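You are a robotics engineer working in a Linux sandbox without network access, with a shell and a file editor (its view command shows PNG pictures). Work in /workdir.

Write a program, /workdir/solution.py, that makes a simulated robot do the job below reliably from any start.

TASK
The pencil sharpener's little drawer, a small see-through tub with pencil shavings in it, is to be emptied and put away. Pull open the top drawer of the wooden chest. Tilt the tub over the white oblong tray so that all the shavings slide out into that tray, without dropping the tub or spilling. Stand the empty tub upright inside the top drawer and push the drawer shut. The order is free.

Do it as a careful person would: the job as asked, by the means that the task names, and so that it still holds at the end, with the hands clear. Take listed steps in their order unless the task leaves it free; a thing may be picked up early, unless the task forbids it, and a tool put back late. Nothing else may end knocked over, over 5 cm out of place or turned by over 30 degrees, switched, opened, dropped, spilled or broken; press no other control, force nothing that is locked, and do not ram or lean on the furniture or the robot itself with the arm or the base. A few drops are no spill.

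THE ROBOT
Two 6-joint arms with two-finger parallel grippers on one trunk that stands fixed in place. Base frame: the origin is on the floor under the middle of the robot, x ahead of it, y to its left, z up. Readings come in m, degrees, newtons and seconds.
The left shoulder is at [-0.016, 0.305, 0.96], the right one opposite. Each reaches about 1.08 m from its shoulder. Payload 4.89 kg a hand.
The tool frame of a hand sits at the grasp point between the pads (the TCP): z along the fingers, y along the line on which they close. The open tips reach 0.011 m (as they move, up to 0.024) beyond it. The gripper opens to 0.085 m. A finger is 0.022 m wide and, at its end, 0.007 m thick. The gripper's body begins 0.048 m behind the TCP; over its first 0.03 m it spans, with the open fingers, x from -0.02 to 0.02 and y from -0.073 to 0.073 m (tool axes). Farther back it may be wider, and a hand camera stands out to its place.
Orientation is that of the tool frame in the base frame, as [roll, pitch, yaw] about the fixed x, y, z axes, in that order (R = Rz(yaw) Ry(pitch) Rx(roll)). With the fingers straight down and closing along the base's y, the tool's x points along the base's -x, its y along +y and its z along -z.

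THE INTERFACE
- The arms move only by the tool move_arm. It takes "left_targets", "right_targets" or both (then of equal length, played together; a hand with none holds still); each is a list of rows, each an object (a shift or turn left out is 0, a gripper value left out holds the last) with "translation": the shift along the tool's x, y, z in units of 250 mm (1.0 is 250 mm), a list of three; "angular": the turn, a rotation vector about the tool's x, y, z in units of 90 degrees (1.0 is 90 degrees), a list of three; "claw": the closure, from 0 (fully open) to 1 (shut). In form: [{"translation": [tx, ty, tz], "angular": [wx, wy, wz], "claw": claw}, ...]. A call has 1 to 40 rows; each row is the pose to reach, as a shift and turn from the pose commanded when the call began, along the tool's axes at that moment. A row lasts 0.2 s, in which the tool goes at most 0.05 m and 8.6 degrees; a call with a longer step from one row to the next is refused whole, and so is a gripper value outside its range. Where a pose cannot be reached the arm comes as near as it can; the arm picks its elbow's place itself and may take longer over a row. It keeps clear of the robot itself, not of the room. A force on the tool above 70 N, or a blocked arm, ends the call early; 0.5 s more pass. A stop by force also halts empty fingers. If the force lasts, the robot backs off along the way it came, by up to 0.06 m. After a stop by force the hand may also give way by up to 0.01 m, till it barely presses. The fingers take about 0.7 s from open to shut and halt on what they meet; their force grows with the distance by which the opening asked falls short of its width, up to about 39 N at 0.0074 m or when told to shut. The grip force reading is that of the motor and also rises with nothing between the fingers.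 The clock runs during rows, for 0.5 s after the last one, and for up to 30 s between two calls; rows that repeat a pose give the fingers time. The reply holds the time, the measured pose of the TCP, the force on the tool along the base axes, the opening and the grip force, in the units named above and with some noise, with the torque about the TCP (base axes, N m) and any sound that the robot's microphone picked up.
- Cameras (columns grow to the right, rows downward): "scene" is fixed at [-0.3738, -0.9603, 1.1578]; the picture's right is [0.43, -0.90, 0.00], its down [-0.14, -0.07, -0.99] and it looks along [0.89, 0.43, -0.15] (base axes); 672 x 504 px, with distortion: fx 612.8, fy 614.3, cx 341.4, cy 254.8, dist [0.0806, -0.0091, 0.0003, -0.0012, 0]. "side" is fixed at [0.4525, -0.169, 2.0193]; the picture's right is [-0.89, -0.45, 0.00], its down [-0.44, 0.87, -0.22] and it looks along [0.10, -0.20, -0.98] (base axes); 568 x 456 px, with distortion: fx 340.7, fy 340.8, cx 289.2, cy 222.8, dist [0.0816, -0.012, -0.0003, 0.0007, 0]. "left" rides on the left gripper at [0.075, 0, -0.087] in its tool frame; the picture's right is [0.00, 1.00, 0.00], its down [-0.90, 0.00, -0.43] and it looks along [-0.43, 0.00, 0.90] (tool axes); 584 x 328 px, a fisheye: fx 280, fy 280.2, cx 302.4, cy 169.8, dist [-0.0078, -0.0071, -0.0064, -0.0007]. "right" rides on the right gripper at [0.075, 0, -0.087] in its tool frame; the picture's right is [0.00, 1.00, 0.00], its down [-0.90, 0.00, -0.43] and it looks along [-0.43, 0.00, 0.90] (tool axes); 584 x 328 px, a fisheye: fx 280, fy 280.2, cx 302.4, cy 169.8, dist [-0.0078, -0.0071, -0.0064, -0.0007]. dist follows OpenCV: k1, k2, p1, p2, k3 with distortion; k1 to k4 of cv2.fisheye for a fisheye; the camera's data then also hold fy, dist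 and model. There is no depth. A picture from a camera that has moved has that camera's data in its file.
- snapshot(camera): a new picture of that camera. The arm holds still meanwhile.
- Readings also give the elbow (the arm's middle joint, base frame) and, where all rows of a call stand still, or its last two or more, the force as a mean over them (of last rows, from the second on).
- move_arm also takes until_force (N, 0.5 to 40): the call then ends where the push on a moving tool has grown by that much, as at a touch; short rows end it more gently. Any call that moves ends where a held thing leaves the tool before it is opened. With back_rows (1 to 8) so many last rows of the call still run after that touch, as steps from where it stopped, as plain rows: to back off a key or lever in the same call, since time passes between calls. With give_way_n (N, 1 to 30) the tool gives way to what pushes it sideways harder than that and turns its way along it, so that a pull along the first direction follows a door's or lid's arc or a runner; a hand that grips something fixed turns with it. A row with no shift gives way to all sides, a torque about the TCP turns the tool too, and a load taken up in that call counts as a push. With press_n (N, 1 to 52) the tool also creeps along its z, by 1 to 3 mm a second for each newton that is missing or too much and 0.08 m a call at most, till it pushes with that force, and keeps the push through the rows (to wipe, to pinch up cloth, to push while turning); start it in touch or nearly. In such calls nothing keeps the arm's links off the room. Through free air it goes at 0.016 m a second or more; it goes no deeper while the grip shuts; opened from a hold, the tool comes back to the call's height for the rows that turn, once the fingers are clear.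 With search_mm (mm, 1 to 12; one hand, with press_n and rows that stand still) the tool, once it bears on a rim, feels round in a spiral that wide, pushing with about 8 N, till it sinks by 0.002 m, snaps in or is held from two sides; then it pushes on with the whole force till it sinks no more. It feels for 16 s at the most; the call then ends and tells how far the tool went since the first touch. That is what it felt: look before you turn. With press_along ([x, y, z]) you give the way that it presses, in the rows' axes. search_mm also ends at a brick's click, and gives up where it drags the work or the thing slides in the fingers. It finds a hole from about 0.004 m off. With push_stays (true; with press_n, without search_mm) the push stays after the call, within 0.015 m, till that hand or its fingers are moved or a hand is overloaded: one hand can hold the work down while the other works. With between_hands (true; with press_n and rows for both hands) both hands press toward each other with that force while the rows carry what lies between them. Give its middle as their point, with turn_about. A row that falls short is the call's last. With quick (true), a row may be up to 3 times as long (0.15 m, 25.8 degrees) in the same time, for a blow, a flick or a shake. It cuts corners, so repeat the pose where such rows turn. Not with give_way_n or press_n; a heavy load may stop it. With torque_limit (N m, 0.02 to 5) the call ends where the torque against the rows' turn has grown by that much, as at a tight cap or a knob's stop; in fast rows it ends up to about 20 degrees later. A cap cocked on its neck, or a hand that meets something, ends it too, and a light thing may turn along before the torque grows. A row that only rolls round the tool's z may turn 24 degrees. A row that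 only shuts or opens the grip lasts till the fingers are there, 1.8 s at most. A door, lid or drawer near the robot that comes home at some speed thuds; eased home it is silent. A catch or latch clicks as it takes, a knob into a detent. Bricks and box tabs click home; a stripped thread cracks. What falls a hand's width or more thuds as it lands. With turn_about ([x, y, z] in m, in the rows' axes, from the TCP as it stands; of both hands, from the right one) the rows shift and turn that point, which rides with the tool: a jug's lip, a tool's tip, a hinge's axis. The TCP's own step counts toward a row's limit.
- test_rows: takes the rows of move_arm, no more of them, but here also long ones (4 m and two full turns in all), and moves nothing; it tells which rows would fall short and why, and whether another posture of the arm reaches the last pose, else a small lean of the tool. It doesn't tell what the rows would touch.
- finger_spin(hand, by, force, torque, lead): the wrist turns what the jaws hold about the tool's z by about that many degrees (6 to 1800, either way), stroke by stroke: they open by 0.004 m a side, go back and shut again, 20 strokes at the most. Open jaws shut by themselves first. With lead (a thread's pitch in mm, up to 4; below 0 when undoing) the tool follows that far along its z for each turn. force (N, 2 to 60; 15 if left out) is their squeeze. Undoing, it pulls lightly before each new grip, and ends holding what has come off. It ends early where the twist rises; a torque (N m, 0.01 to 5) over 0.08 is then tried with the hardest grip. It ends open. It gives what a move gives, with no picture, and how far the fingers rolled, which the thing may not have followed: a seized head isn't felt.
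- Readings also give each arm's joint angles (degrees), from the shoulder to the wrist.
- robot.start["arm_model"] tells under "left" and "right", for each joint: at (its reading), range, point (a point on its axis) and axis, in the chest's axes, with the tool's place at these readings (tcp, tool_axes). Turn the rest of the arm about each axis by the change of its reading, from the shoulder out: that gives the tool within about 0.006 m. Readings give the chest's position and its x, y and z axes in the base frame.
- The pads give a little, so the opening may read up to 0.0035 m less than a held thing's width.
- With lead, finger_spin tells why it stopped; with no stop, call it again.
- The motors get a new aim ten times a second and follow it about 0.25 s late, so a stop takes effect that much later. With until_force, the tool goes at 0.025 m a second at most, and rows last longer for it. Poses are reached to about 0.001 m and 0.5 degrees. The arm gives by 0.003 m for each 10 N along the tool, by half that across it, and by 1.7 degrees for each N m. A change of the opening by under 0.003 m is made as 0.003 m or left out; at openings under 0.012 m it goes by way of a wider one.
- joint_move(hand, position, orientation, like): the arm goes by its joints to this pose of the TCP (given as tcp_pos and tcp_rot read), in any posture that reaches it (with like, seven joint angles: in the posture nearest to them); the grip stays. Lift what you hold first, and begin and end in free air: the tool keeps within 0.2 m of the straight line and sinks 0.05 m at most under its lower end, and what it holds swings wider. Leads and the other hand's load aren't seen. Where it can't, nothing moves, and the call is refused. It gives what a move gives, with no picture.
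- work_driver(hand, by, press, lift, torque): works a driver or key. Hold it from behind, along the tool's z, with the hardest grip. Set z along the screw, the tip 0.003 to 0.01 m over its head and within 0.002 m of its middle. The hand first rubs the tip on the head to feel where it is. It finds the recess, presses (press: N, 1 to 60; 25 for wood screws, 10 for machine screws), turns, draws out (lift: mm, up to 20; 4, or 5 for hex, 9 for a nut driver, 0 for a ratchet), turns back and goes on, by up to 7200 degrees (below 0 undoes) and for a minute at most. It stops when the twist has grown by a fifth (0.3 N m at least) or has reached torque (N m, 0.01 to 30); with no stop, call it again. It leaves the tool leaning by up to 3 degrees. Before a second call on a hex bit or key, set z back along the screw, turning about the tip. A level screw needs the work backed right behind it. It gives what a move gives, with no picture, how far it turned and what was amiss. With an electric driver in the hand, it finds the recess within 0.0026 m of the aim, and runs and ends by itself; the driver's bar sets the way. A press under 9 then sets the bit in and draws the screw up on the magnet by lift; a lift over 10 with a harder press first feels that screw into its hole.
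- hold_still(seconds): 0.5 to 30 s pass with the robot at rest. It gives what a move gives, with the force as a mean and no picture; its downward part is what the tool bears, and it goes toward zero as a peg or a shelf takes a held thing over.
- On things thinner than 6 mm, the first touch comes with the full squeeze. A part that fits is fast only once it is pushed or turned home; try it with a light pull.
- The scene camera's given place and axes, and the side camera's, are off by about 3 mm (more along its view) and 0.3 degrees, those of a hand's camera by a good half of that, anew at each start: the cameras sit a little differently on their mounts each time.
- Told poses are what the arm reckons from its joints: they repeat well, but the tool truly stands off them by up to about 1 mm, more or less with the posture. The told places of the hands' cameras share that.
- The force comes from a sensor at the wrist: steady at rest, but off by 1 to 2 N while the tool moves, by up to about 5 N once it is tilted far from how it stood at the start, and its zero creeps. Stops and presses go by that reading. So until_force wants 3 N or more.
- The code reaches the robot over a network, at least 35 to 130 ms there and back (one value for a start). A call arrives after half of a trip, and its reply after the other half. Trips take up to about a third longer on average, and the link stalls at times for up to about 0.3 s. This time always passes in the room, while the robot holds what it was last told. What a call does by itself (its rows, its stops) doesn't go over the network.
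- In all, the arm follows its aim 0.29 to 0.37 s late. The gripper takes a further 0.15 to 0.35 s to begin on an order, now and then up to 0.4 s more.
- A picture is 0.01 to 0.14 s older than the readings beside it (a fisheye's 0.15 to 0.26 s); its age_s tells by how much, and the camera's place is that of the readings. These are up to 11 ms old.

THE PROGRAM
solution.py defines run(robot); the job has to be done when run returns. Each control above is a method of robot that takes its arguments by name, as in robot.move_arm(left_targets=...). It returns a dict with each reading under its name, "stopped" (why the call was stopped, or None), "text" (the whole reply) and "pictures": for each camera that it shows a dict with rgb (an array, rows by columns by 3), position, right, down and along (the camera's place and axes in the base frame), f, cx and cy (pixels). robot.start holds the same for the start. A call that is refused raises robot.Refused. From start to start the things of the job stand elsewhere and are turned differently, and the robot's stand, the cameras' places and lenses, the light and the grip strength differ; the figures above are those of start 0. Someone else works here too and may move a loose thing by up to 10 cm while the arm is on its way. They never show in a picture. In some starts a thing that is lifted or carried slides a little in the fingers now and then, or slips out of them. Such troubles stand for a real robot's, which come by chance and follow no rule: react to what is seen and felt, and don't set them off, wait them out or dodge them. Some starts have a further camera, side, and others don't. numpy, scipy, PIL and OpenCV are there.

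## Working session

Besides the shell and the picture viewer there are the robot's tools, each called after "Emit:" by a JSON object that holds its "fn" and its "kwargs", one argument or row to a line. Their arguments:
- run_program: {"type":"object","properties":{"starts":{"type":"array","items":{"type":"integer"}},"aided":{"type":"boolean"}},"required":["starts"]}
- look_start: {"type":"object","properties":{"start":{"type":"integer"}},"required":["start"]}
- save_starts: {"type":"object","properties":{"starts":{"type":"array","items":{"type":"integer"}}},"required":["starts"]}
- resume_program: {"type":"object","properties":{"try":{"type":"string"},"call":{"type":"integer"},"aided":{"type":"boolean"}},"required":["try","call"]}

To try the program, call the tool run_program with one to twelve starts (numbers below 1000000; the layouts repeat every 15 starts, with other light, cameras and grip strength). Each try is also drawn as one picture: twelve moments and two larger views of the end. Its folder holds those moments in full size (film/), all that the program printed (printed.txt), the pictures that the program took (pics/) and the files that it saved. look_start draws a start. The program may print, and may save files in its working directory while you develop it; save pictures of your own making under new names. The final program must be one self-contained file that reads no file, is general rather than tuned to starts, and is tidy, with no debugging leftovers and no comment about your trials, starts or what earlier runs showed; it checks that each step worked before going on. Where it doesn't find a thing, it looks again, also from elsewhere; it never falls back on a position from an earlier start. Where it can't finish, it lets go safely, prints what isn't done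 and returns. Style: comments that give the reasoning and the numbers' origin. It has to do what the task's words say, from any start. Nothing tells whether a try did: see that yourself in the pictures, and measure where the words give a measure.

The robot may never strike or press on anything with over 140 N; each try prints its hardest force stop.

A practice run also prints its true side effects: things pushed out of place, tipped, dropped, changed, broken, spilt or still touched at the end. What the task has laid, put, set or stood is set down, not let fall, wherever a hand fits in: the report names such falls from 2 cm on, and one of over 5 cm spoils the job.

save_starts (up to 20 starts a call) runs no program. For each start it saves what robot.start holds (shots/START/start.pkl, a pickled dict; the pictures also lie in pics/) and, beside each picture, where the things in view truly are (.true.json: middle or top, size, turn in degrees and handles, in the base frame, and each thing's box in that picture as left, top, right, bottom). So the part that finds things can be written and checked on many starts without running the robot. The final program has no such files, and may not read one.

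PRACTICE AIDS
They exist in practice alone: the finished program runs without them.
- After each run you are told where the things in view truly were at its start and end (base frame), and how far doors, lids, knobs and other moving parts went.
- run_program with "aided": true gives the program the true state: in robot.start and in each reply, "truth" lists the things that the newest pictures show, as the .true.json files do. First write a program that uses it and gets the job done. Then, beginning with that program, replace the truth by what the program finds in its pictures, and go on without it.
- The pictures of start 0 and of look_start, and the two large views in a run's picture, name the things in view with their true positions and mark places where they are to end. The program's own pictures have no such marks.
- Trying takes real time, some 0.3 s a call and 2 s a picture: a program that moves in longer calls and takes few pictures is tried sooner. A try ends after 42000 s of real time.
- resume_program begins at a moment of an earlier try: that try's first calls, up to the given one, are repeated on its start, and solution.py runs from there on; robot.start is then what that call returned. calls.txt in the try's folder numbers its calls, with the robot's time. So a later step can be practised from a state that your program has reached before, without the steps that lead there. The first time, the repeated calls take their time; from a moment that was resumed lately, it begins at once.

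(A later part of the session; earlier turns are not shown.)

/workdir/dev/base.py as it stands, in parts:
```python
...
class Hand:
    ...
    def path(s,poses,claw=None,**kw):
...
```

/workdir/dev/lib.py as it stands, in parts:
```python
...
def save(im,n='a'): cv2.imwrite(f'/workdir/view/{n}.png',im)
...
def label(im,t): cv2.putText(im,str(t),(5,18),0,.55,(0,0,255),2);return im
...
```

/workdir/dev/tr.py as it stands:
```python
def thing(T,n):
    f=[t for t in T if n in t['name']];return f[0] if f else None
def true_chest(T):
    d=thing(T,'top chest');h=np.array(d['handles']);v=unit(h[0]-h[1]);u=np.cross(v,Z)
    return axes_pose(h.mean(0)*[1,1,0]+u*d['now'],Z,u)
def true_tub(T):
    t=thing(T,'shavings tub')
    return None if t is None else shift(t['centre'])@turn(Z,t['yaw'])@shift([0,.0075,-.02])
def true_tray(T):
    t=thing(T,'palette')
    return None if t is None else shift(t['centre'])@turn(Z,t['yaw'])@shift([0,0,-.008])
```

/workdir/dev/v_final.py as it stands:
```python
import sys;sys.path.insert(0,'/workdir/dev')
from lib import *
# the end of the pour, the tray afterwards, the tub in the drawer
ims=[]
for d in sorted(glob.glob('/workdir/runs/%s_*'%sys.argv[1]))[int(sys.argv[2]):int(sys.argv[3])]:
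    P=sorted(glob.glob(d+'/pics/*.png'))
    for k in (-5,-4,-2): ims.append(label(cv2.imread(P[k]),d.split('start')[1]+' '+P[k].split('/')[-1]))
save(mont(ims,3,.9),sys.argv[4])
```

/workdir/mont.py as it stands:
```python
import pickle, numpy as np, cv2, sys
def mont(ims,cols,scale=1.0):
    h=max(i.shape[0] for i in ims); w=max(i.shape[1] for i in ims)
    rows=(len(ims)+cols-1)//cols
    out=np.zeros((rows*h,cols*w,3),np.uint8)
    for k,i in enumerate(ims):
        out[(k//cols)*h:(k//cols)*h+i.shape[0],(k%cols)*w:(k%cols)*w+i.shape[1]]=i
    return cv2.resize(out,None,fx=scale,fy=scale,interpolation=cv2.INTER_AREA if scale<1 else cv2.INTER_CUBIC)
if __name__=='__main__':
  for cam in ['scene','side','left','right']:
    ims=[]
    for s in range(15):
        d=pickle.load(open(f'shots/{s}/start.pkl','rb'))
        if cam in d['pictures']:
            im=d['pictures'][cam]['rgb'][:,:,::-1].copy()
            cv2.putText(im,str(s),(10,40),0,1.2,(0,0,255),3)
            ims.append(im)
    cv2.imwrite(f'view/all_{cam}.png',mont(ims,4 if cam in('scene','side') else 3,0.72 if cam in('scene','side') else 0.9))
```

View /workdir/view/a.png

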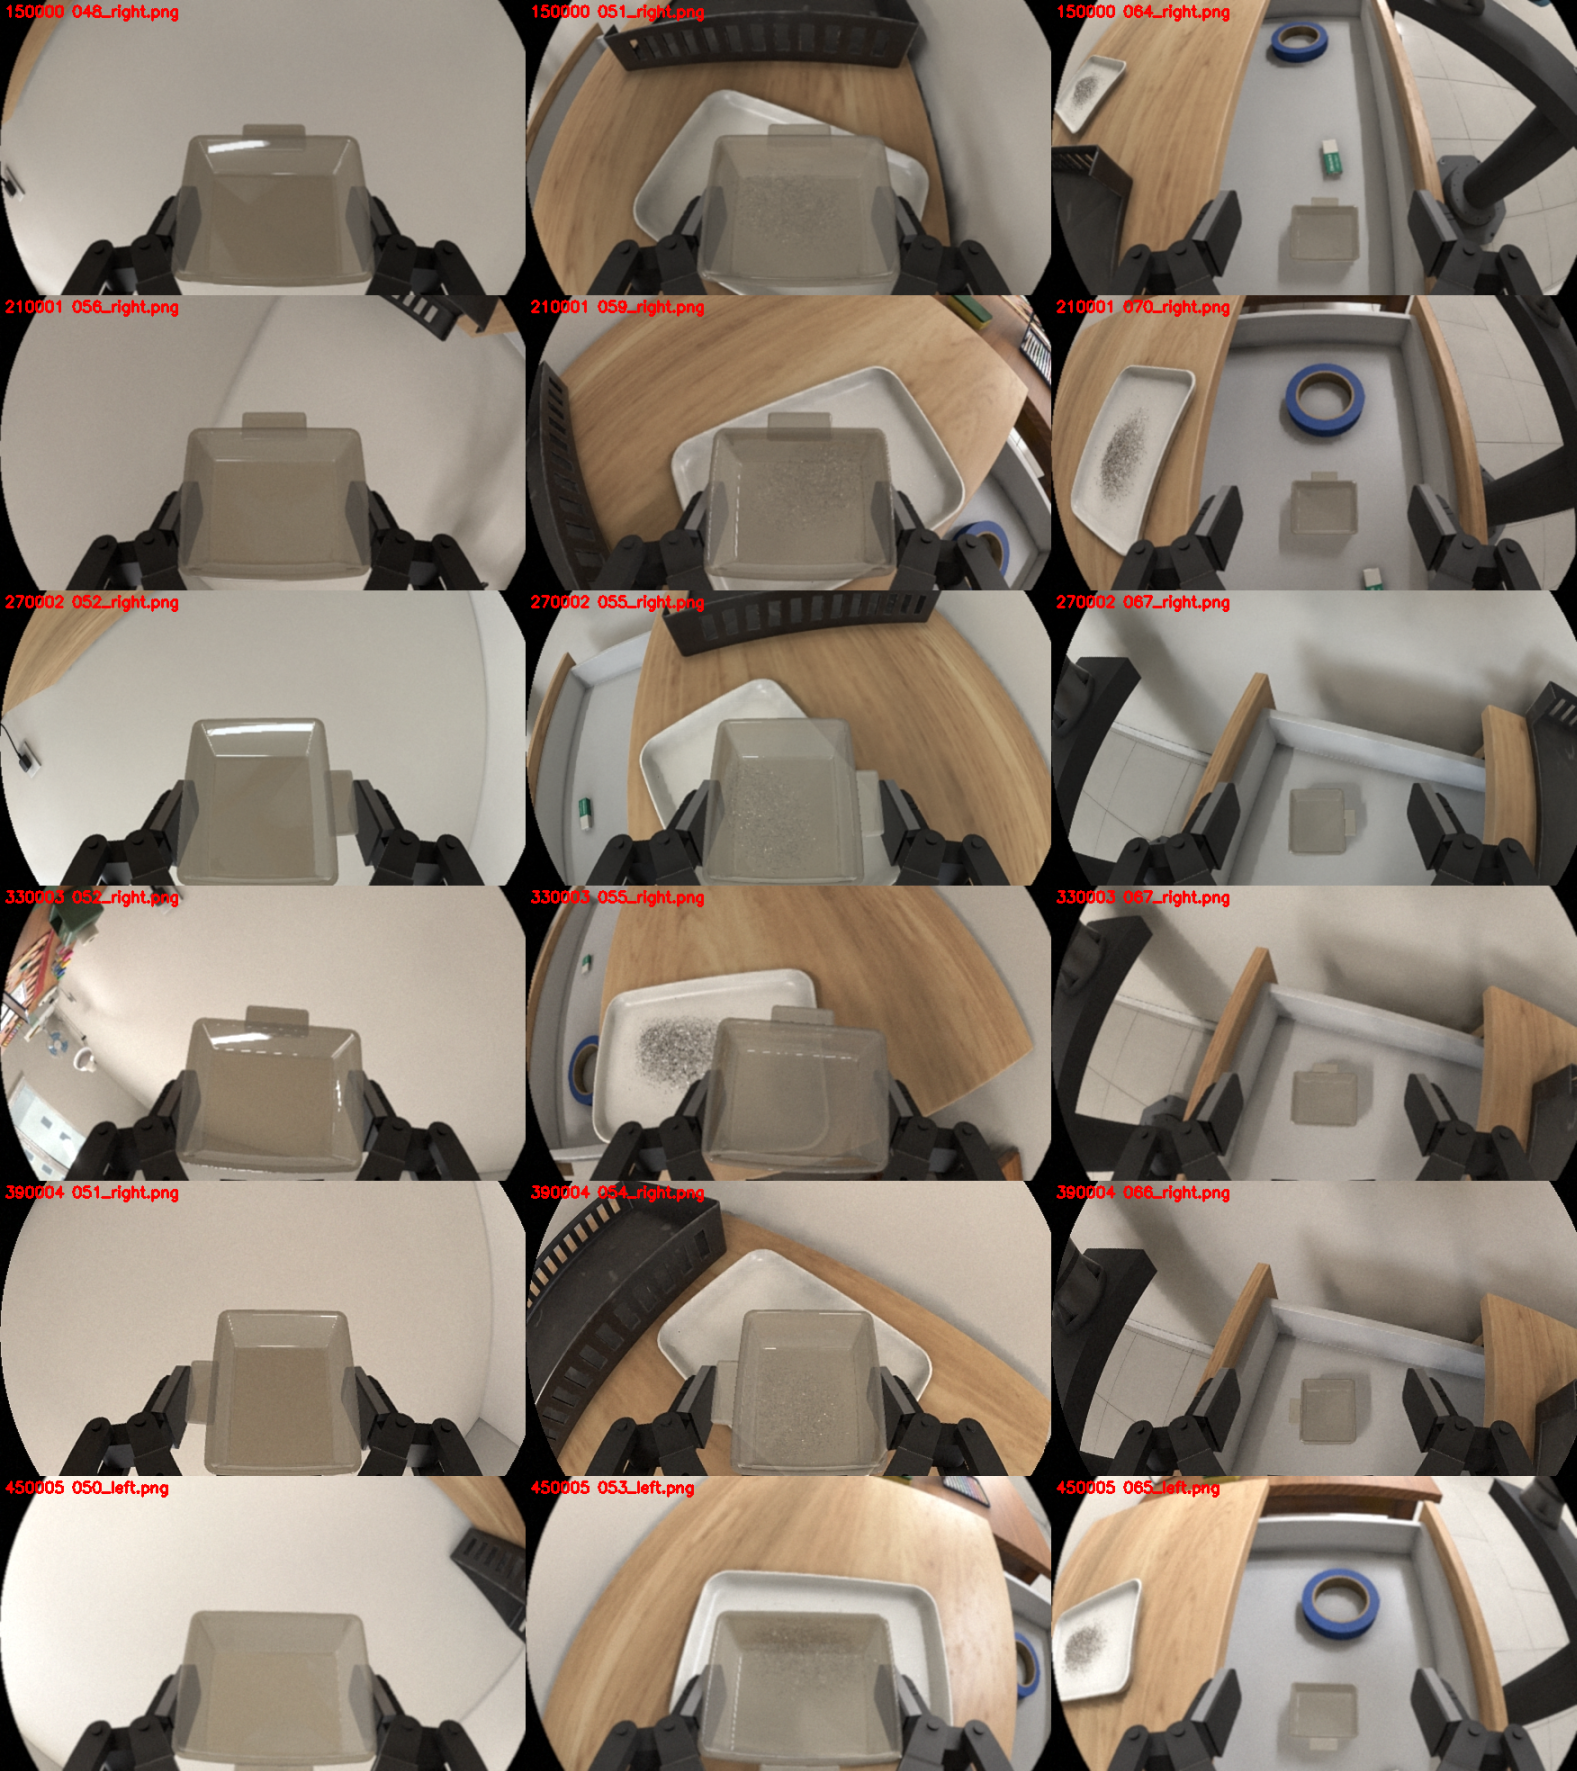

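View /workdir/view/b.png

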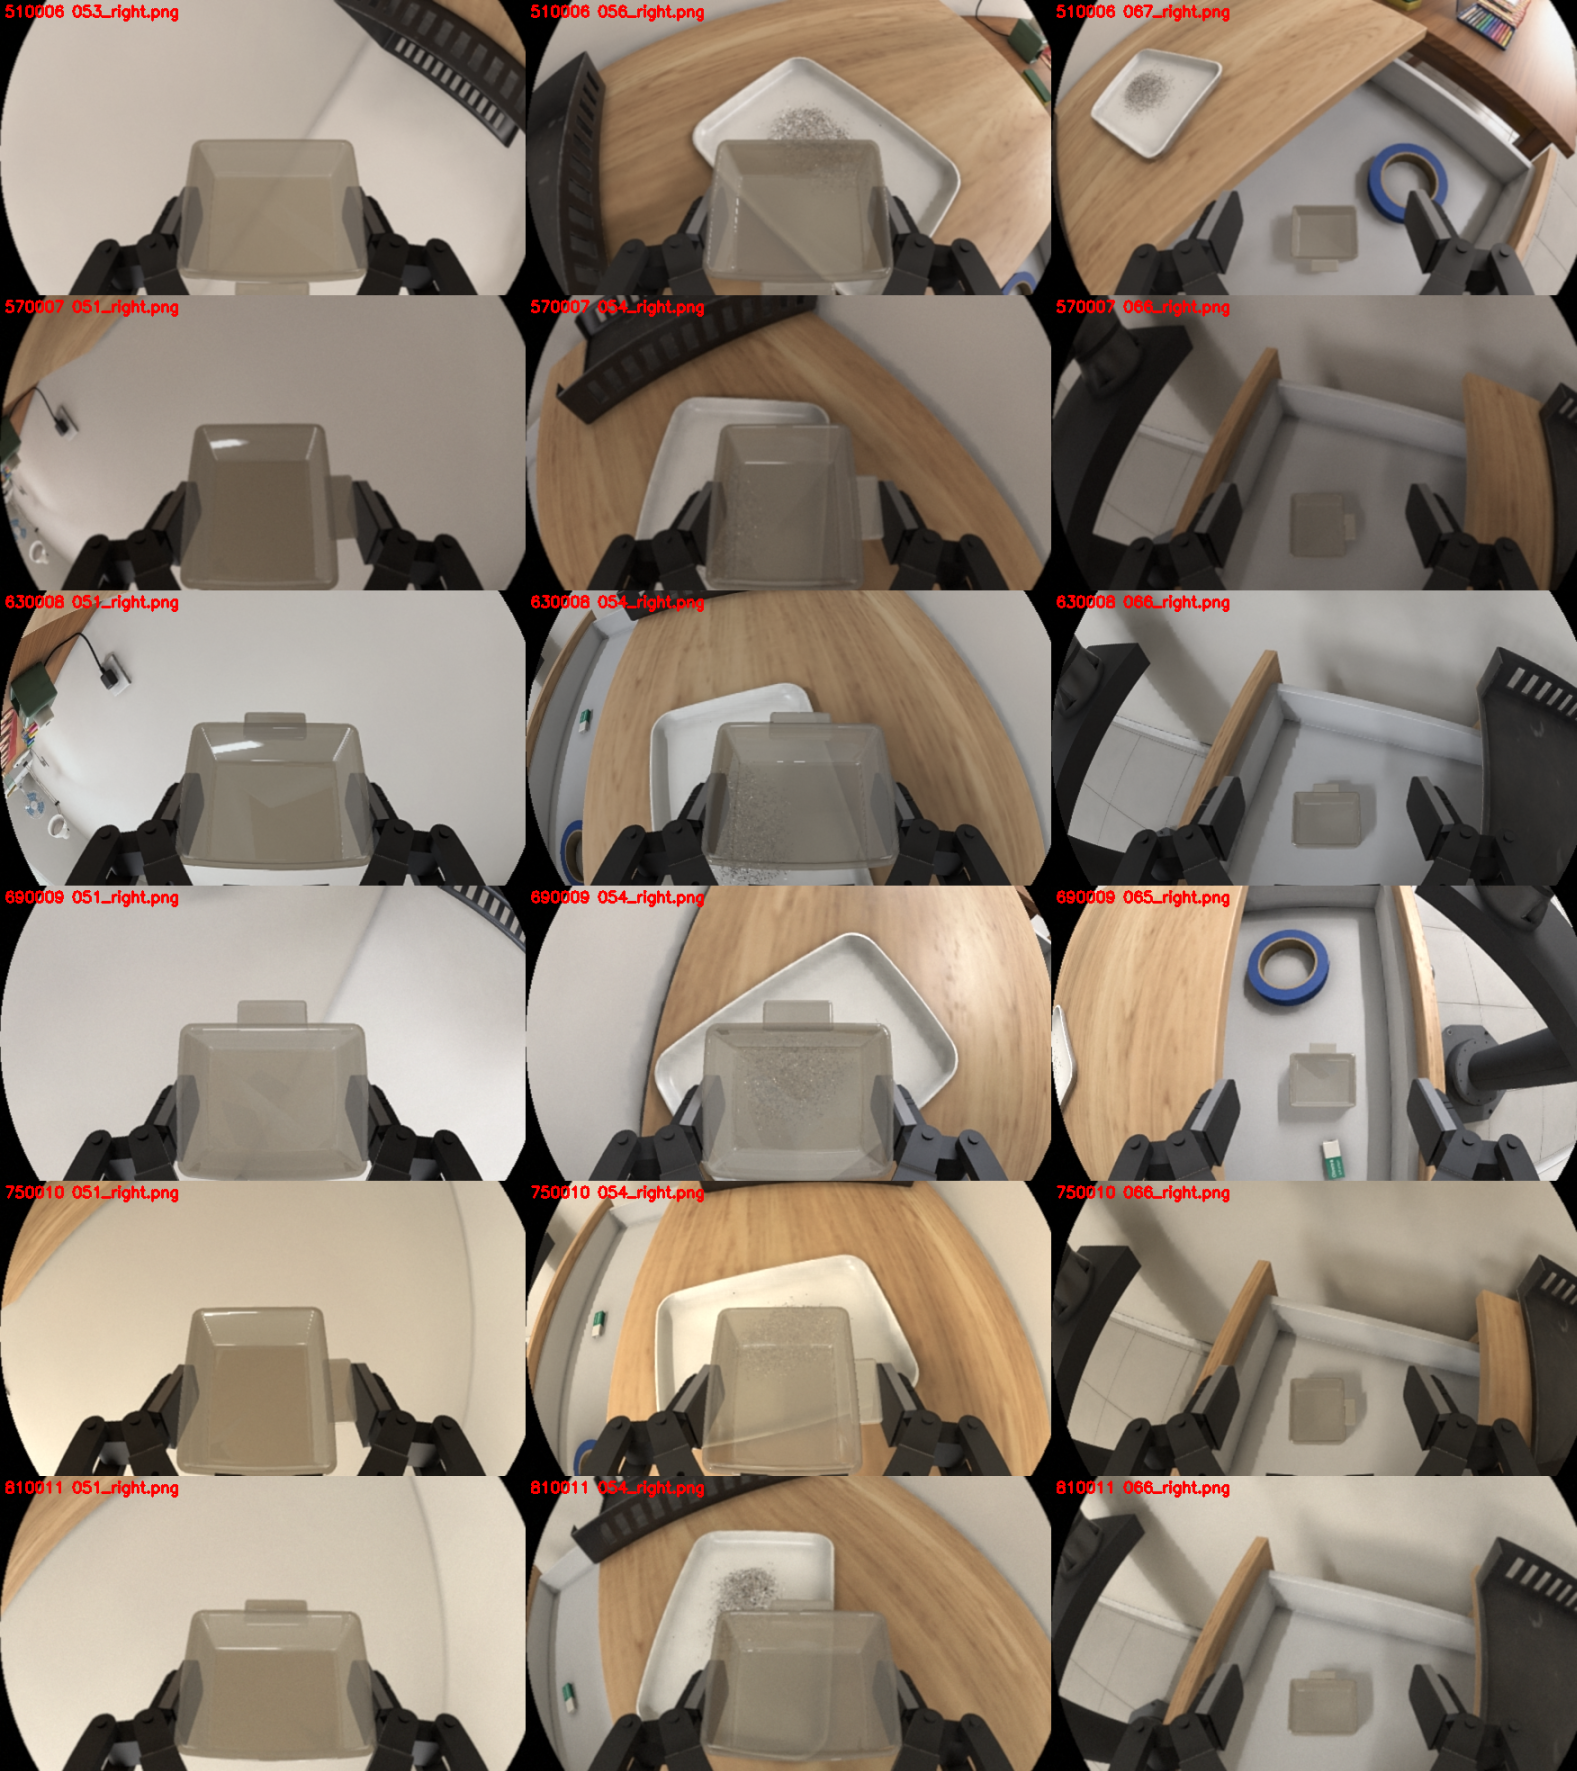

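Emit:
{"fn": "run_program", "kwargs": {
  "starts": [870012,930013,990014,123459,234569,345675,456784,567892,678902,789018,890127,901243]
}}

```text
start 870012: the program ran to its end; ended at 163 s after 63 calls; force stops 0; side effects: none; picture: runs/037_start870012/film.png
truly, at the start (base frame, m): top chest drawer middle [0.823, 0.1, 0.734], slid to 0.0 (shut 0.0, open 0.343); shavings tub middle [0.79, -0.069, 0.86], turned 61.0 degrees; palette tray middle [0.972, -0.147, 0.848], turned 104.0 degrees
truly, at the end (base frame, m): top chest drawer middle [0.823, 0.1, 0.734], slid to 0.0 (shut 0.0, open 0.343); shavings tub middle [0.876, 0.034, 0.737], turned 60.0 degrees; palette tray middle [0.972, -0.147, 0.848], turned 104.0 degrees
truly, parts that move: top chest drawer slides from 0 (shut) to 343 (open) mm: 0 at the start, 0 to 277.7 on the way, 0 at the end; second chest drawer slides from 0 (shut) to 343 (open) mm: 0 at the start, 0 to 0 on the way, 0 at the end; third chest drawer slides from 0 (shut) to 343 (open) mm: -0 at the start, -0 to -0 on the way, -0 at the end
The tub is emptied and stands in the shut drawer.

start 930013: the program ran to its end; ended at 158 s after 61 calls; force stops 0; side effects: none; picture: runs/037_start930013/film.png
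truly, at the start (base frame, m): top chest drawer middle [0.823, 0.1, 0.734], slid to 0.0 (shut 0.0, open 0.343); shavings tub middle [0.801, -0.136, 0.86], turned 176.0 degrees; palette tray middle [0.949, 0.045, 0.848], turned -37.0 degrees
truly, at the end (base frame, m): top chest drawer middle [0.823, 0.1, 0.734], slid to 0.0 (shut 0.0, open 0.343); shavings tub middle [0.793, 0.347, 0.737], turned -165.0 degrees; palette tray middle [0.949, 0.045, 0.848], turned -37.0 degrees
truly, parts that move: top chest drawer slides from 0 (shut) to 343 (open) mm: 0 at the start, 0 to 289.6 on the way, 0 at the end; second chest drawer slides from 0 (shut) to 343 (open) mm: 0 at the start, 0 to 0 on the way, 0 at the end; third chest drawer slides from 0 (shut) to 343 (open) mm: -0 at the start, -0 to -0 on the way, -0 at the end
The tub is emptied and stands in the shut drawer.

start 990014: the program ran to its end; ended at 163 s after 60 calls; force stops 0; side effects: none; picture: runs/037_start990014/film.png
truly, at the start (base frame, m): top chest drawer middle [0.15, -0.973, 0.734], slid to 0.0 (shut 0.0, open 0.343); shavings tub middle [0.057, -0.866, 0.86], turned 101.0 degrees; palette tray middle [0.154, -1.128, 0.848], turned 86.0 degrees
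truly, at the end (base frame, m): top chest drawer middle [0.15, -0.973, 0.734], slid to 0.0 (shut 0.0, open 0.343); shavings tub middle [0.32, -0.946, 0.737], turned -90.0 degrees; palette tray middle [0.154, -1.128, 0.848], turned 86.0 degrees
truly, parts that move: top chest drawer slides from 0 (shut) to 343 (open) mm: 0 at the start, 0 to 216.1 on the way, 0 at the end; second chest drawer slides from 0 (shut) to 343 (open) mm: 0 at the start, 0 to 0 on the way, 0 at the end; third chest drawer slides from 0 (shut) to 343 (open) mm: -0 at the start, -0 to -0 on the way, -0 at the end
The tub is emptied and stands in the shut drawer.

start 123459: the program ran to its end; ended at 162 s after 60 calls; force stops 0; side effects: none; picture: runs/037_start123459/film.png
truly, at the start (base frame, m): top chest drawer middle [0.724, -0.582, 0.734], slid to 0.0 (shut 0.0, open 0.343); shavings tub middle [0.572, -0.791, 0.86], turned -34.0 degrees; palette tray middle [0.815, -0.718, 0.848], turned -1.0 degrees
truly, at the end (base frame, m): top chest drawer middle [0.724, -0.582, 0.734], slid to 0.0 (shut 0.0, open 0.343); shavings tub middle [0.663, -0.616, 0.737], turned -45.0 degrees; palette tray middle [0.815, -0.718, 0.848], turned -1.0 degrees
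truly, parts that move: top chest drawer slides from 0 (shut) to 343 (open) mm: 0 at the start, 0 to 239.8 on the way, 0 at the end; second chest drawer slides from 0 (shut) to 343 (open) mm: 0 at the start, 0 to 0 on the way, 0 at the end; third chest drawer slides from 0 (shut) to 343 (open) mm: -0 at the start, -0 to -0 on the way, -0 at the end
The tub is emptied and stands in the shut drawer.

start 234569: the program ran to its end; ended at 196 s after 72 calls; force stops 0; side effects: none; picture: runs/037_start234569/film.png
truly, at the start (base frame, m): top chest drawer middle [0.15, -0.973, 0.734], slid to 0.0 (shut 0.0, open 0.343); shavings tub middle [0.057, -0.866, 0.86], turned 101.0 degrees; palette tray middle [0.154, -1.128, 0.848], turned 86.0 degrees
truly, at the end (base frame, m): top chest drawer middle [0.15, -0.973, 0.734], slid to -0.0 (shut 0.0, open 0.343); shavings tub middle [0.318, -0.936, 0.737], turned -105.0 degrees; palette tray middle [0.154, -1.128, 0.848], turned 86.0 degrees
truly, parts that move: top chest drawer slides from 0 (shut) to 343 (open) mm: 0 at the start, 0 to 218.6 on the way, -0 at the end; second chest drawer slides from 0 (shut) to 343 (open) mm: 0 at the start, 0 to 0 on the way, 0 at the end; third chest drawer slides from 0 (shut) to 343 (open) mm: -0 at the start, -0 to -0 on the way, -0 at the end
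The tub is emptied and stands in the shut drawer.

start 345675: the program ran to its end; ended at 147 s after 58 calls; force stops 0; side effects: none; picture: runs/037_start345675/film.png
truly, at the start (base frame, m): top chest drawer middle [0.724, -0.582, 0.734], slid to 0.0 (shut 0.0, open 0.343); shavings tub middle [0.523, -0.851, 0.86], turned 163.0 degrees; palette tray middle [0.815, -0.707, 0.848], turned -67.0 degrees
truly, at the end (base frame, m): top chest drawer middle [0.724, -0.582, 0.734], slid to -0.0 (shut 0.0, open 0.343); shavings tub middle [0.825, -0.481, 0.737], turned -30.0 degrees; palette tray middle [0.815, -0.707, 0.848], turned -67.0 degrees
truly, parts that move: top chest drawer slides from 0 (shut) to 343 (open) mm: 0 at the start, 0 to 239.7 on the way, -0 at the end; second chest drawer slides from 0 (shut) to 343 (open) mm: 0 at the start, 0 to 0 on the way, 0 at the end; third chest drawer slides from 0 (shut) to 343 (open) mm: -0 at the start, -0 to -0 on the way, -0 at the end; pencil tin lid turns from 0 (shut) to 104 (open) degrees: 104 at the start, 104 to 104 on the way, 104 at the end
The tub is emptied and stands in the shut drawer.

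start 456784: the program ran to its end; ended at 160 s after 61 calls; force stops 0; side effects: none; picture: runs/037_start456784/film.png
truly, at the start (base frame, m): top chest drawer middle [0.873, 0.15, 0.734], slid to 0.0 (shut 0.0, open 0.343); shavings tub middle [0.951, -0.183, 0.86], turned -153.0 degrees; palette tray middle [1.044, 0.045, 0.848], turned 84.0 degrees
truly, at the end (base frame, m): top chest drawer middle [0.873, 0.15, 0.734], slid to 0.0001 (shut 0.0, open 0.343); shavings tub middle [0.841, 0.391, 0.737], turned -76.0 degrees; palette tray middle [1.044, 0.045, 0.848], turned 84.0 degrees
truly, parts that move: top chest drawer slides from 0 (shut) to 343 (open) mm: 0 at the start, 0 to 297.4 on the way, 0.1 at the end; second chest drawer slides from 0 (shut) to 343 (open) mm: 0 at the start, 0 to 0 on the way, 0 at the end; third chest drawer slides from 0 (shut) to 343 (open) mm: -0 at the start, -0 to -0 on the way, -0 at the end; pencil tin lid turns from 0 (shut) to 104 (open) degrees: 104 at the start, 104 to 104 on the way, 104 at the end
The tub is emptied and stands in the shut drawer.

start 567892: the program ran to its end; ended at 159 s after 61 calls; force stops 0; side effects: none; picture: runs/037_start567892/film.png
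truly, at the start (base frame, m): top chest drawer middle [0.823, 0.1, 0.734], slid to 0.0 (shut 0.0, open 0.343); shavings tub middle [1.029, -0.252, 0.86], turned 13.0 degrees; palette tray middle [0.9, 0.043, 0.848], turned 50.0 degrees
truly, at the end (base frame, m): top chest drawer middle [0.823, 0.1, 0.734], slid to -0.0 (shut 0.0, open 0.343); shavings tub middle [0.855, 0.01, 0.737], turned -90.0 degrees; palette tray middle [0.9, 0.043, 0.848], turned 50.0 degrees
truly, parts that move: top chest drawer slides from 0 (shut) to 343 (open) mm: 0 at the start, 0 to 289.7 on the way, -0 at the end; second chest drawer slides from 0 (shut) to 343 (open) mm: 0 at the start, 0 to 0 on the way, 0 at the end; third chest drawer slides from 0 (shut) to 343 (open) mm: -0 at the start, -0 to -0 on the way, -0 at the end
The tub is emptied and stands in the shut drawer.

start 678902: the program ran to its end; ended at 163 s after 61 calls; force stops 0; side effects: none; picture: runs/037_start678902/film.png
truly, at the start (base frame, m): top chest drawer middle [0.923, 0.15, 0.734], slid to 0.0 (shut 0.0, open 0.343); shavings tub middle [1.051, -0.149, 0.86], turned 28.0 degrees; palette tray middle [0.882, 0.118, 0.848], turned 110.0 degrees
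truly, at the end (base frame, m): top chest drawer middle [0.923, 0.15, 0.734], slid to 0.0 (shut 0.0, open 0.343); shavings tub middle [0.899, 0.395, 0.737], turned 105.0 degrees; palette tray middle [0.882, 0.118, 0.848], turned 110.0 degrees
truly, parts that move: top chest drawer slides from 0 (shut) to 343 (open) mm: 0 at the start, 0 to 299.1 on the way, 0 at the end; second chest drawer slides from 0 (shut) to 343 (open) mm: 0 at the start, 0 to 0 on the way, 0 at the end; third chest drawer slides from 0 (shut) to 343 (open) mm: -0 at the start, -0 to -0 on the way, -0 at the end
The tub is emptied and stands in the shut drawer.

start 789018: the program ran to its end; ended at 166 s after 61 calls; force stops 0; side effects: none; picture: runs/037_start789018/film.png
truly, at the start (base frame, m): top chest drawer middle [0.923, 0.1, 0.734], slid to 0.0 (shut 0.0, open 0.343); shavings tub middle [1.048, -0.094, 0.86], turned 104.0 degrees; palette tray middle [0.872, -0.201, 0.848], turned -13.0 degrees
truly, at the end (base frame, m): top chest drawer middle [0.923, 0.1, 0.734], slid to 0.0 (shut 0.0, open 0.343); shavings tub middle [0.912, 0.315, 0.737], turned -168.0 degrees; palette tray middle [0.872, -0.201, 0.848], turned -13.0 degrees
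truly, parts that move: top chest drawer slides from 0 (shut) to 343 (open) mm: 0 at the start, 0 to 298.4 on the way, 0 at the end; second chest drawer slides from 0 (shut) to 343 (open) mm: 0 at the start, 0 to 0 on the way, 0 at the end; third chest drawer slides from 0 (shut) to 343 (open) mm: -0 at the start, -0 to -0 on the way, -0 at the end; pencil tin lid turns from 0 (shut) to 104 (open) degrees: 104 at the start, 104 to 104 on the way, 104 at the end
The tub is emptied and stands in the shut drawer.

start 890127: the program ran to its end; ended at 168 s after 63 calls; force stops 0; side effects: none; picture: runs/037_start890127/film.png
truly, at the start (base frame, m): top chest drawer middle [0.823, 0.1, 0.734], slid to 0.0 (shut 0.0, open 0.343); shavings tub middle [0.79, -0.069, 0.86], turned 61.0 degrees; palette tray middle [0.972, -0.147, 0.848], turned 104.0 degrees
truly, at the end (base frame, m): top chest drawer middle [0.823, 0.1, 0.734], slid to -0.0 (shut 0.0, open 0.343); shavings tub middle [0.873, 0.033, 0.737], turned 60.0 degrees; palette tray middle [0.972, -0.147, 0.848], turned 104.0 degrees
truly, parts that move: top chest drawer slides from 0 (shut) to 343 (open) mm: 0 at the start, 0 to 289.8 on the way, -0 at the end; second chest drawer slides from 0 (shut) to 343 (open) mm: 0 at the start, 0 to 0 on the way, 0 at the end; third chest drawer slides from 0 (shut) to 343 (open) mm: -0 at the start, -0 to -0 on the way, -0 at the end
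The tub is emptied and stands in the shut drawer.

start 901243: the program ran to its end; ended at 156 s after 61 calls; force stops 0; side effects: none; picture: runs/037_start901243/film.png
truly, at the start (base frame, m): top chest drawer middle [0.823, 0.1, 0.734], slid to 0.0 (shut 0.0, open 0.343); shavings tub middle [0.801, -0.136, 0.86], turned 176.0 degrees; palette tray middle [0.949, 0.045, 0.848], turned -37.0 degrees
truly, at the end (base frame, m): top chest drawer middle [0.823, 0.1, 0.734], slid to -0.0 (shut 0.0, open 0.343); shavings tub middle [0.795, 0.346, 0.737], turned -165.0 degrees; palette tray middle [0.949, 0.045, 0.848], turned -37.0 degrees
truly, parts that move: top chest drawer slides from 0 (shut) to 343 (open) mm: 0 at the start, 0 to 285.7 on the way, -0 at the end; second chest drawer slides from 0 (shut) to 343 (open) mm: 0 at the start, 0 to 0 on the way, 0 at the end; third chest drawer slides from 0 (shut) to 343 (open) mm: -0 at the start, -0 to -0 on the way, -0 at the end
The tub is emptied and stands in the shut drawer.
```

```bash
cd /workdir && python3 dev/v_final.py 037 0 6 a; python3 dev/v_final.py 037 6 12 b; cut -c1-110 runs/037_start234569/calls.txt | awk '{printf "%s | ",$0}' | cut -c1-5000; python3 - <<'EOF'
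import sys;sys.path.insert(0,'/workdir/dev')
from lib import *
P=sorted(glob.glob('/workdir/runs/037_start234569/pics/*.png'))
P=[p for p in P if not p.endswith(('scene.png','side.png'))]
save(mont([label(cv2.imread(p),p.split('/')[-1]) for p in P],4,.7),'c')
EOF
```

```text
1 3.9 s move_arm | 2 6.7 s move_arm | 3 6.8 s snapshot | 4 9.6 s move_arm | 5 9.7 s snapshot | 6 15.6 s move_arm | 7 15.7 s snapshot | 8 22.5 s move_arm | 9 22.6 s snapshot | 10 25.5 s move_arm | 11 25.6 s snapshot | 12 31.2 s move_arm | 13 31.4 s snapshot | 14 38.2 s move_arm | 15 38.3 s snapshot | 16 41.2 s move_arm | 17 41.4 s snapshot | 18 47.1 s move_arm | 19 47.2 s snapshot | 20 49.2 s move_arm | 21 51.5 s move_arm | 22 53.4 s move_arm | 23 55.5 s move_arm | 24 59.5 s move_arm | 25 61.8 s move_arm | 26 63.8 s move_arm | 27 63.9 s snapshot | 28 71.0 s move_arm | 29 71.1 s snapshot | 30 74.6 s move_arm | 31 74.7 s snapshot | 32 78.4 s move_arm | 33 78.5 s snapshot | 34 99.2 s move_arm | 35 99.3 s snapshot | 36 100.9 s move_arm | 37 104.5 s move_arm | 38 104.6 s snapshot | 39 106.8 s move_arm | 40 106.9 s snapshot | 41 109.6 s move_arm | 42 109.7 s snapshot | 43 116.4 s move_arm | 44 116.5 s snapshot | 45 120.7 s move_arm | 46 120.8 s snapshot | 47 126.2 s move_arm | 48 131.3 s move_arm | 49 133.4 s hold_still | 50 133.5 s snapshot | 51 139.7 s move_arm | 52 139.8 s snapshot | 53 145.4 s move_arm | 54 150.3 s move_arm | 55 150.4 s snapshot | 56 156.8 s move_arm | 57 161.8 s move_arm | 58 162.9 s hold_still | 59 164.2 s move_arm | 60 166.4 s move_arm | 61 168.7 s move_arm | 62 168.8 s snapshot | 63 173.9 s move_arm | 64 175.6 s move_arm | 65 178.0 s move_arm | 66 180.1 s move_arm | 67 184.1 s move_arm | 68 187.3 s move_arm | 69 189.3 s move_arm | 70 191.0 s move_arm | 71 191.1 s snapshot | 72 196.1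 s move_arm | 
```

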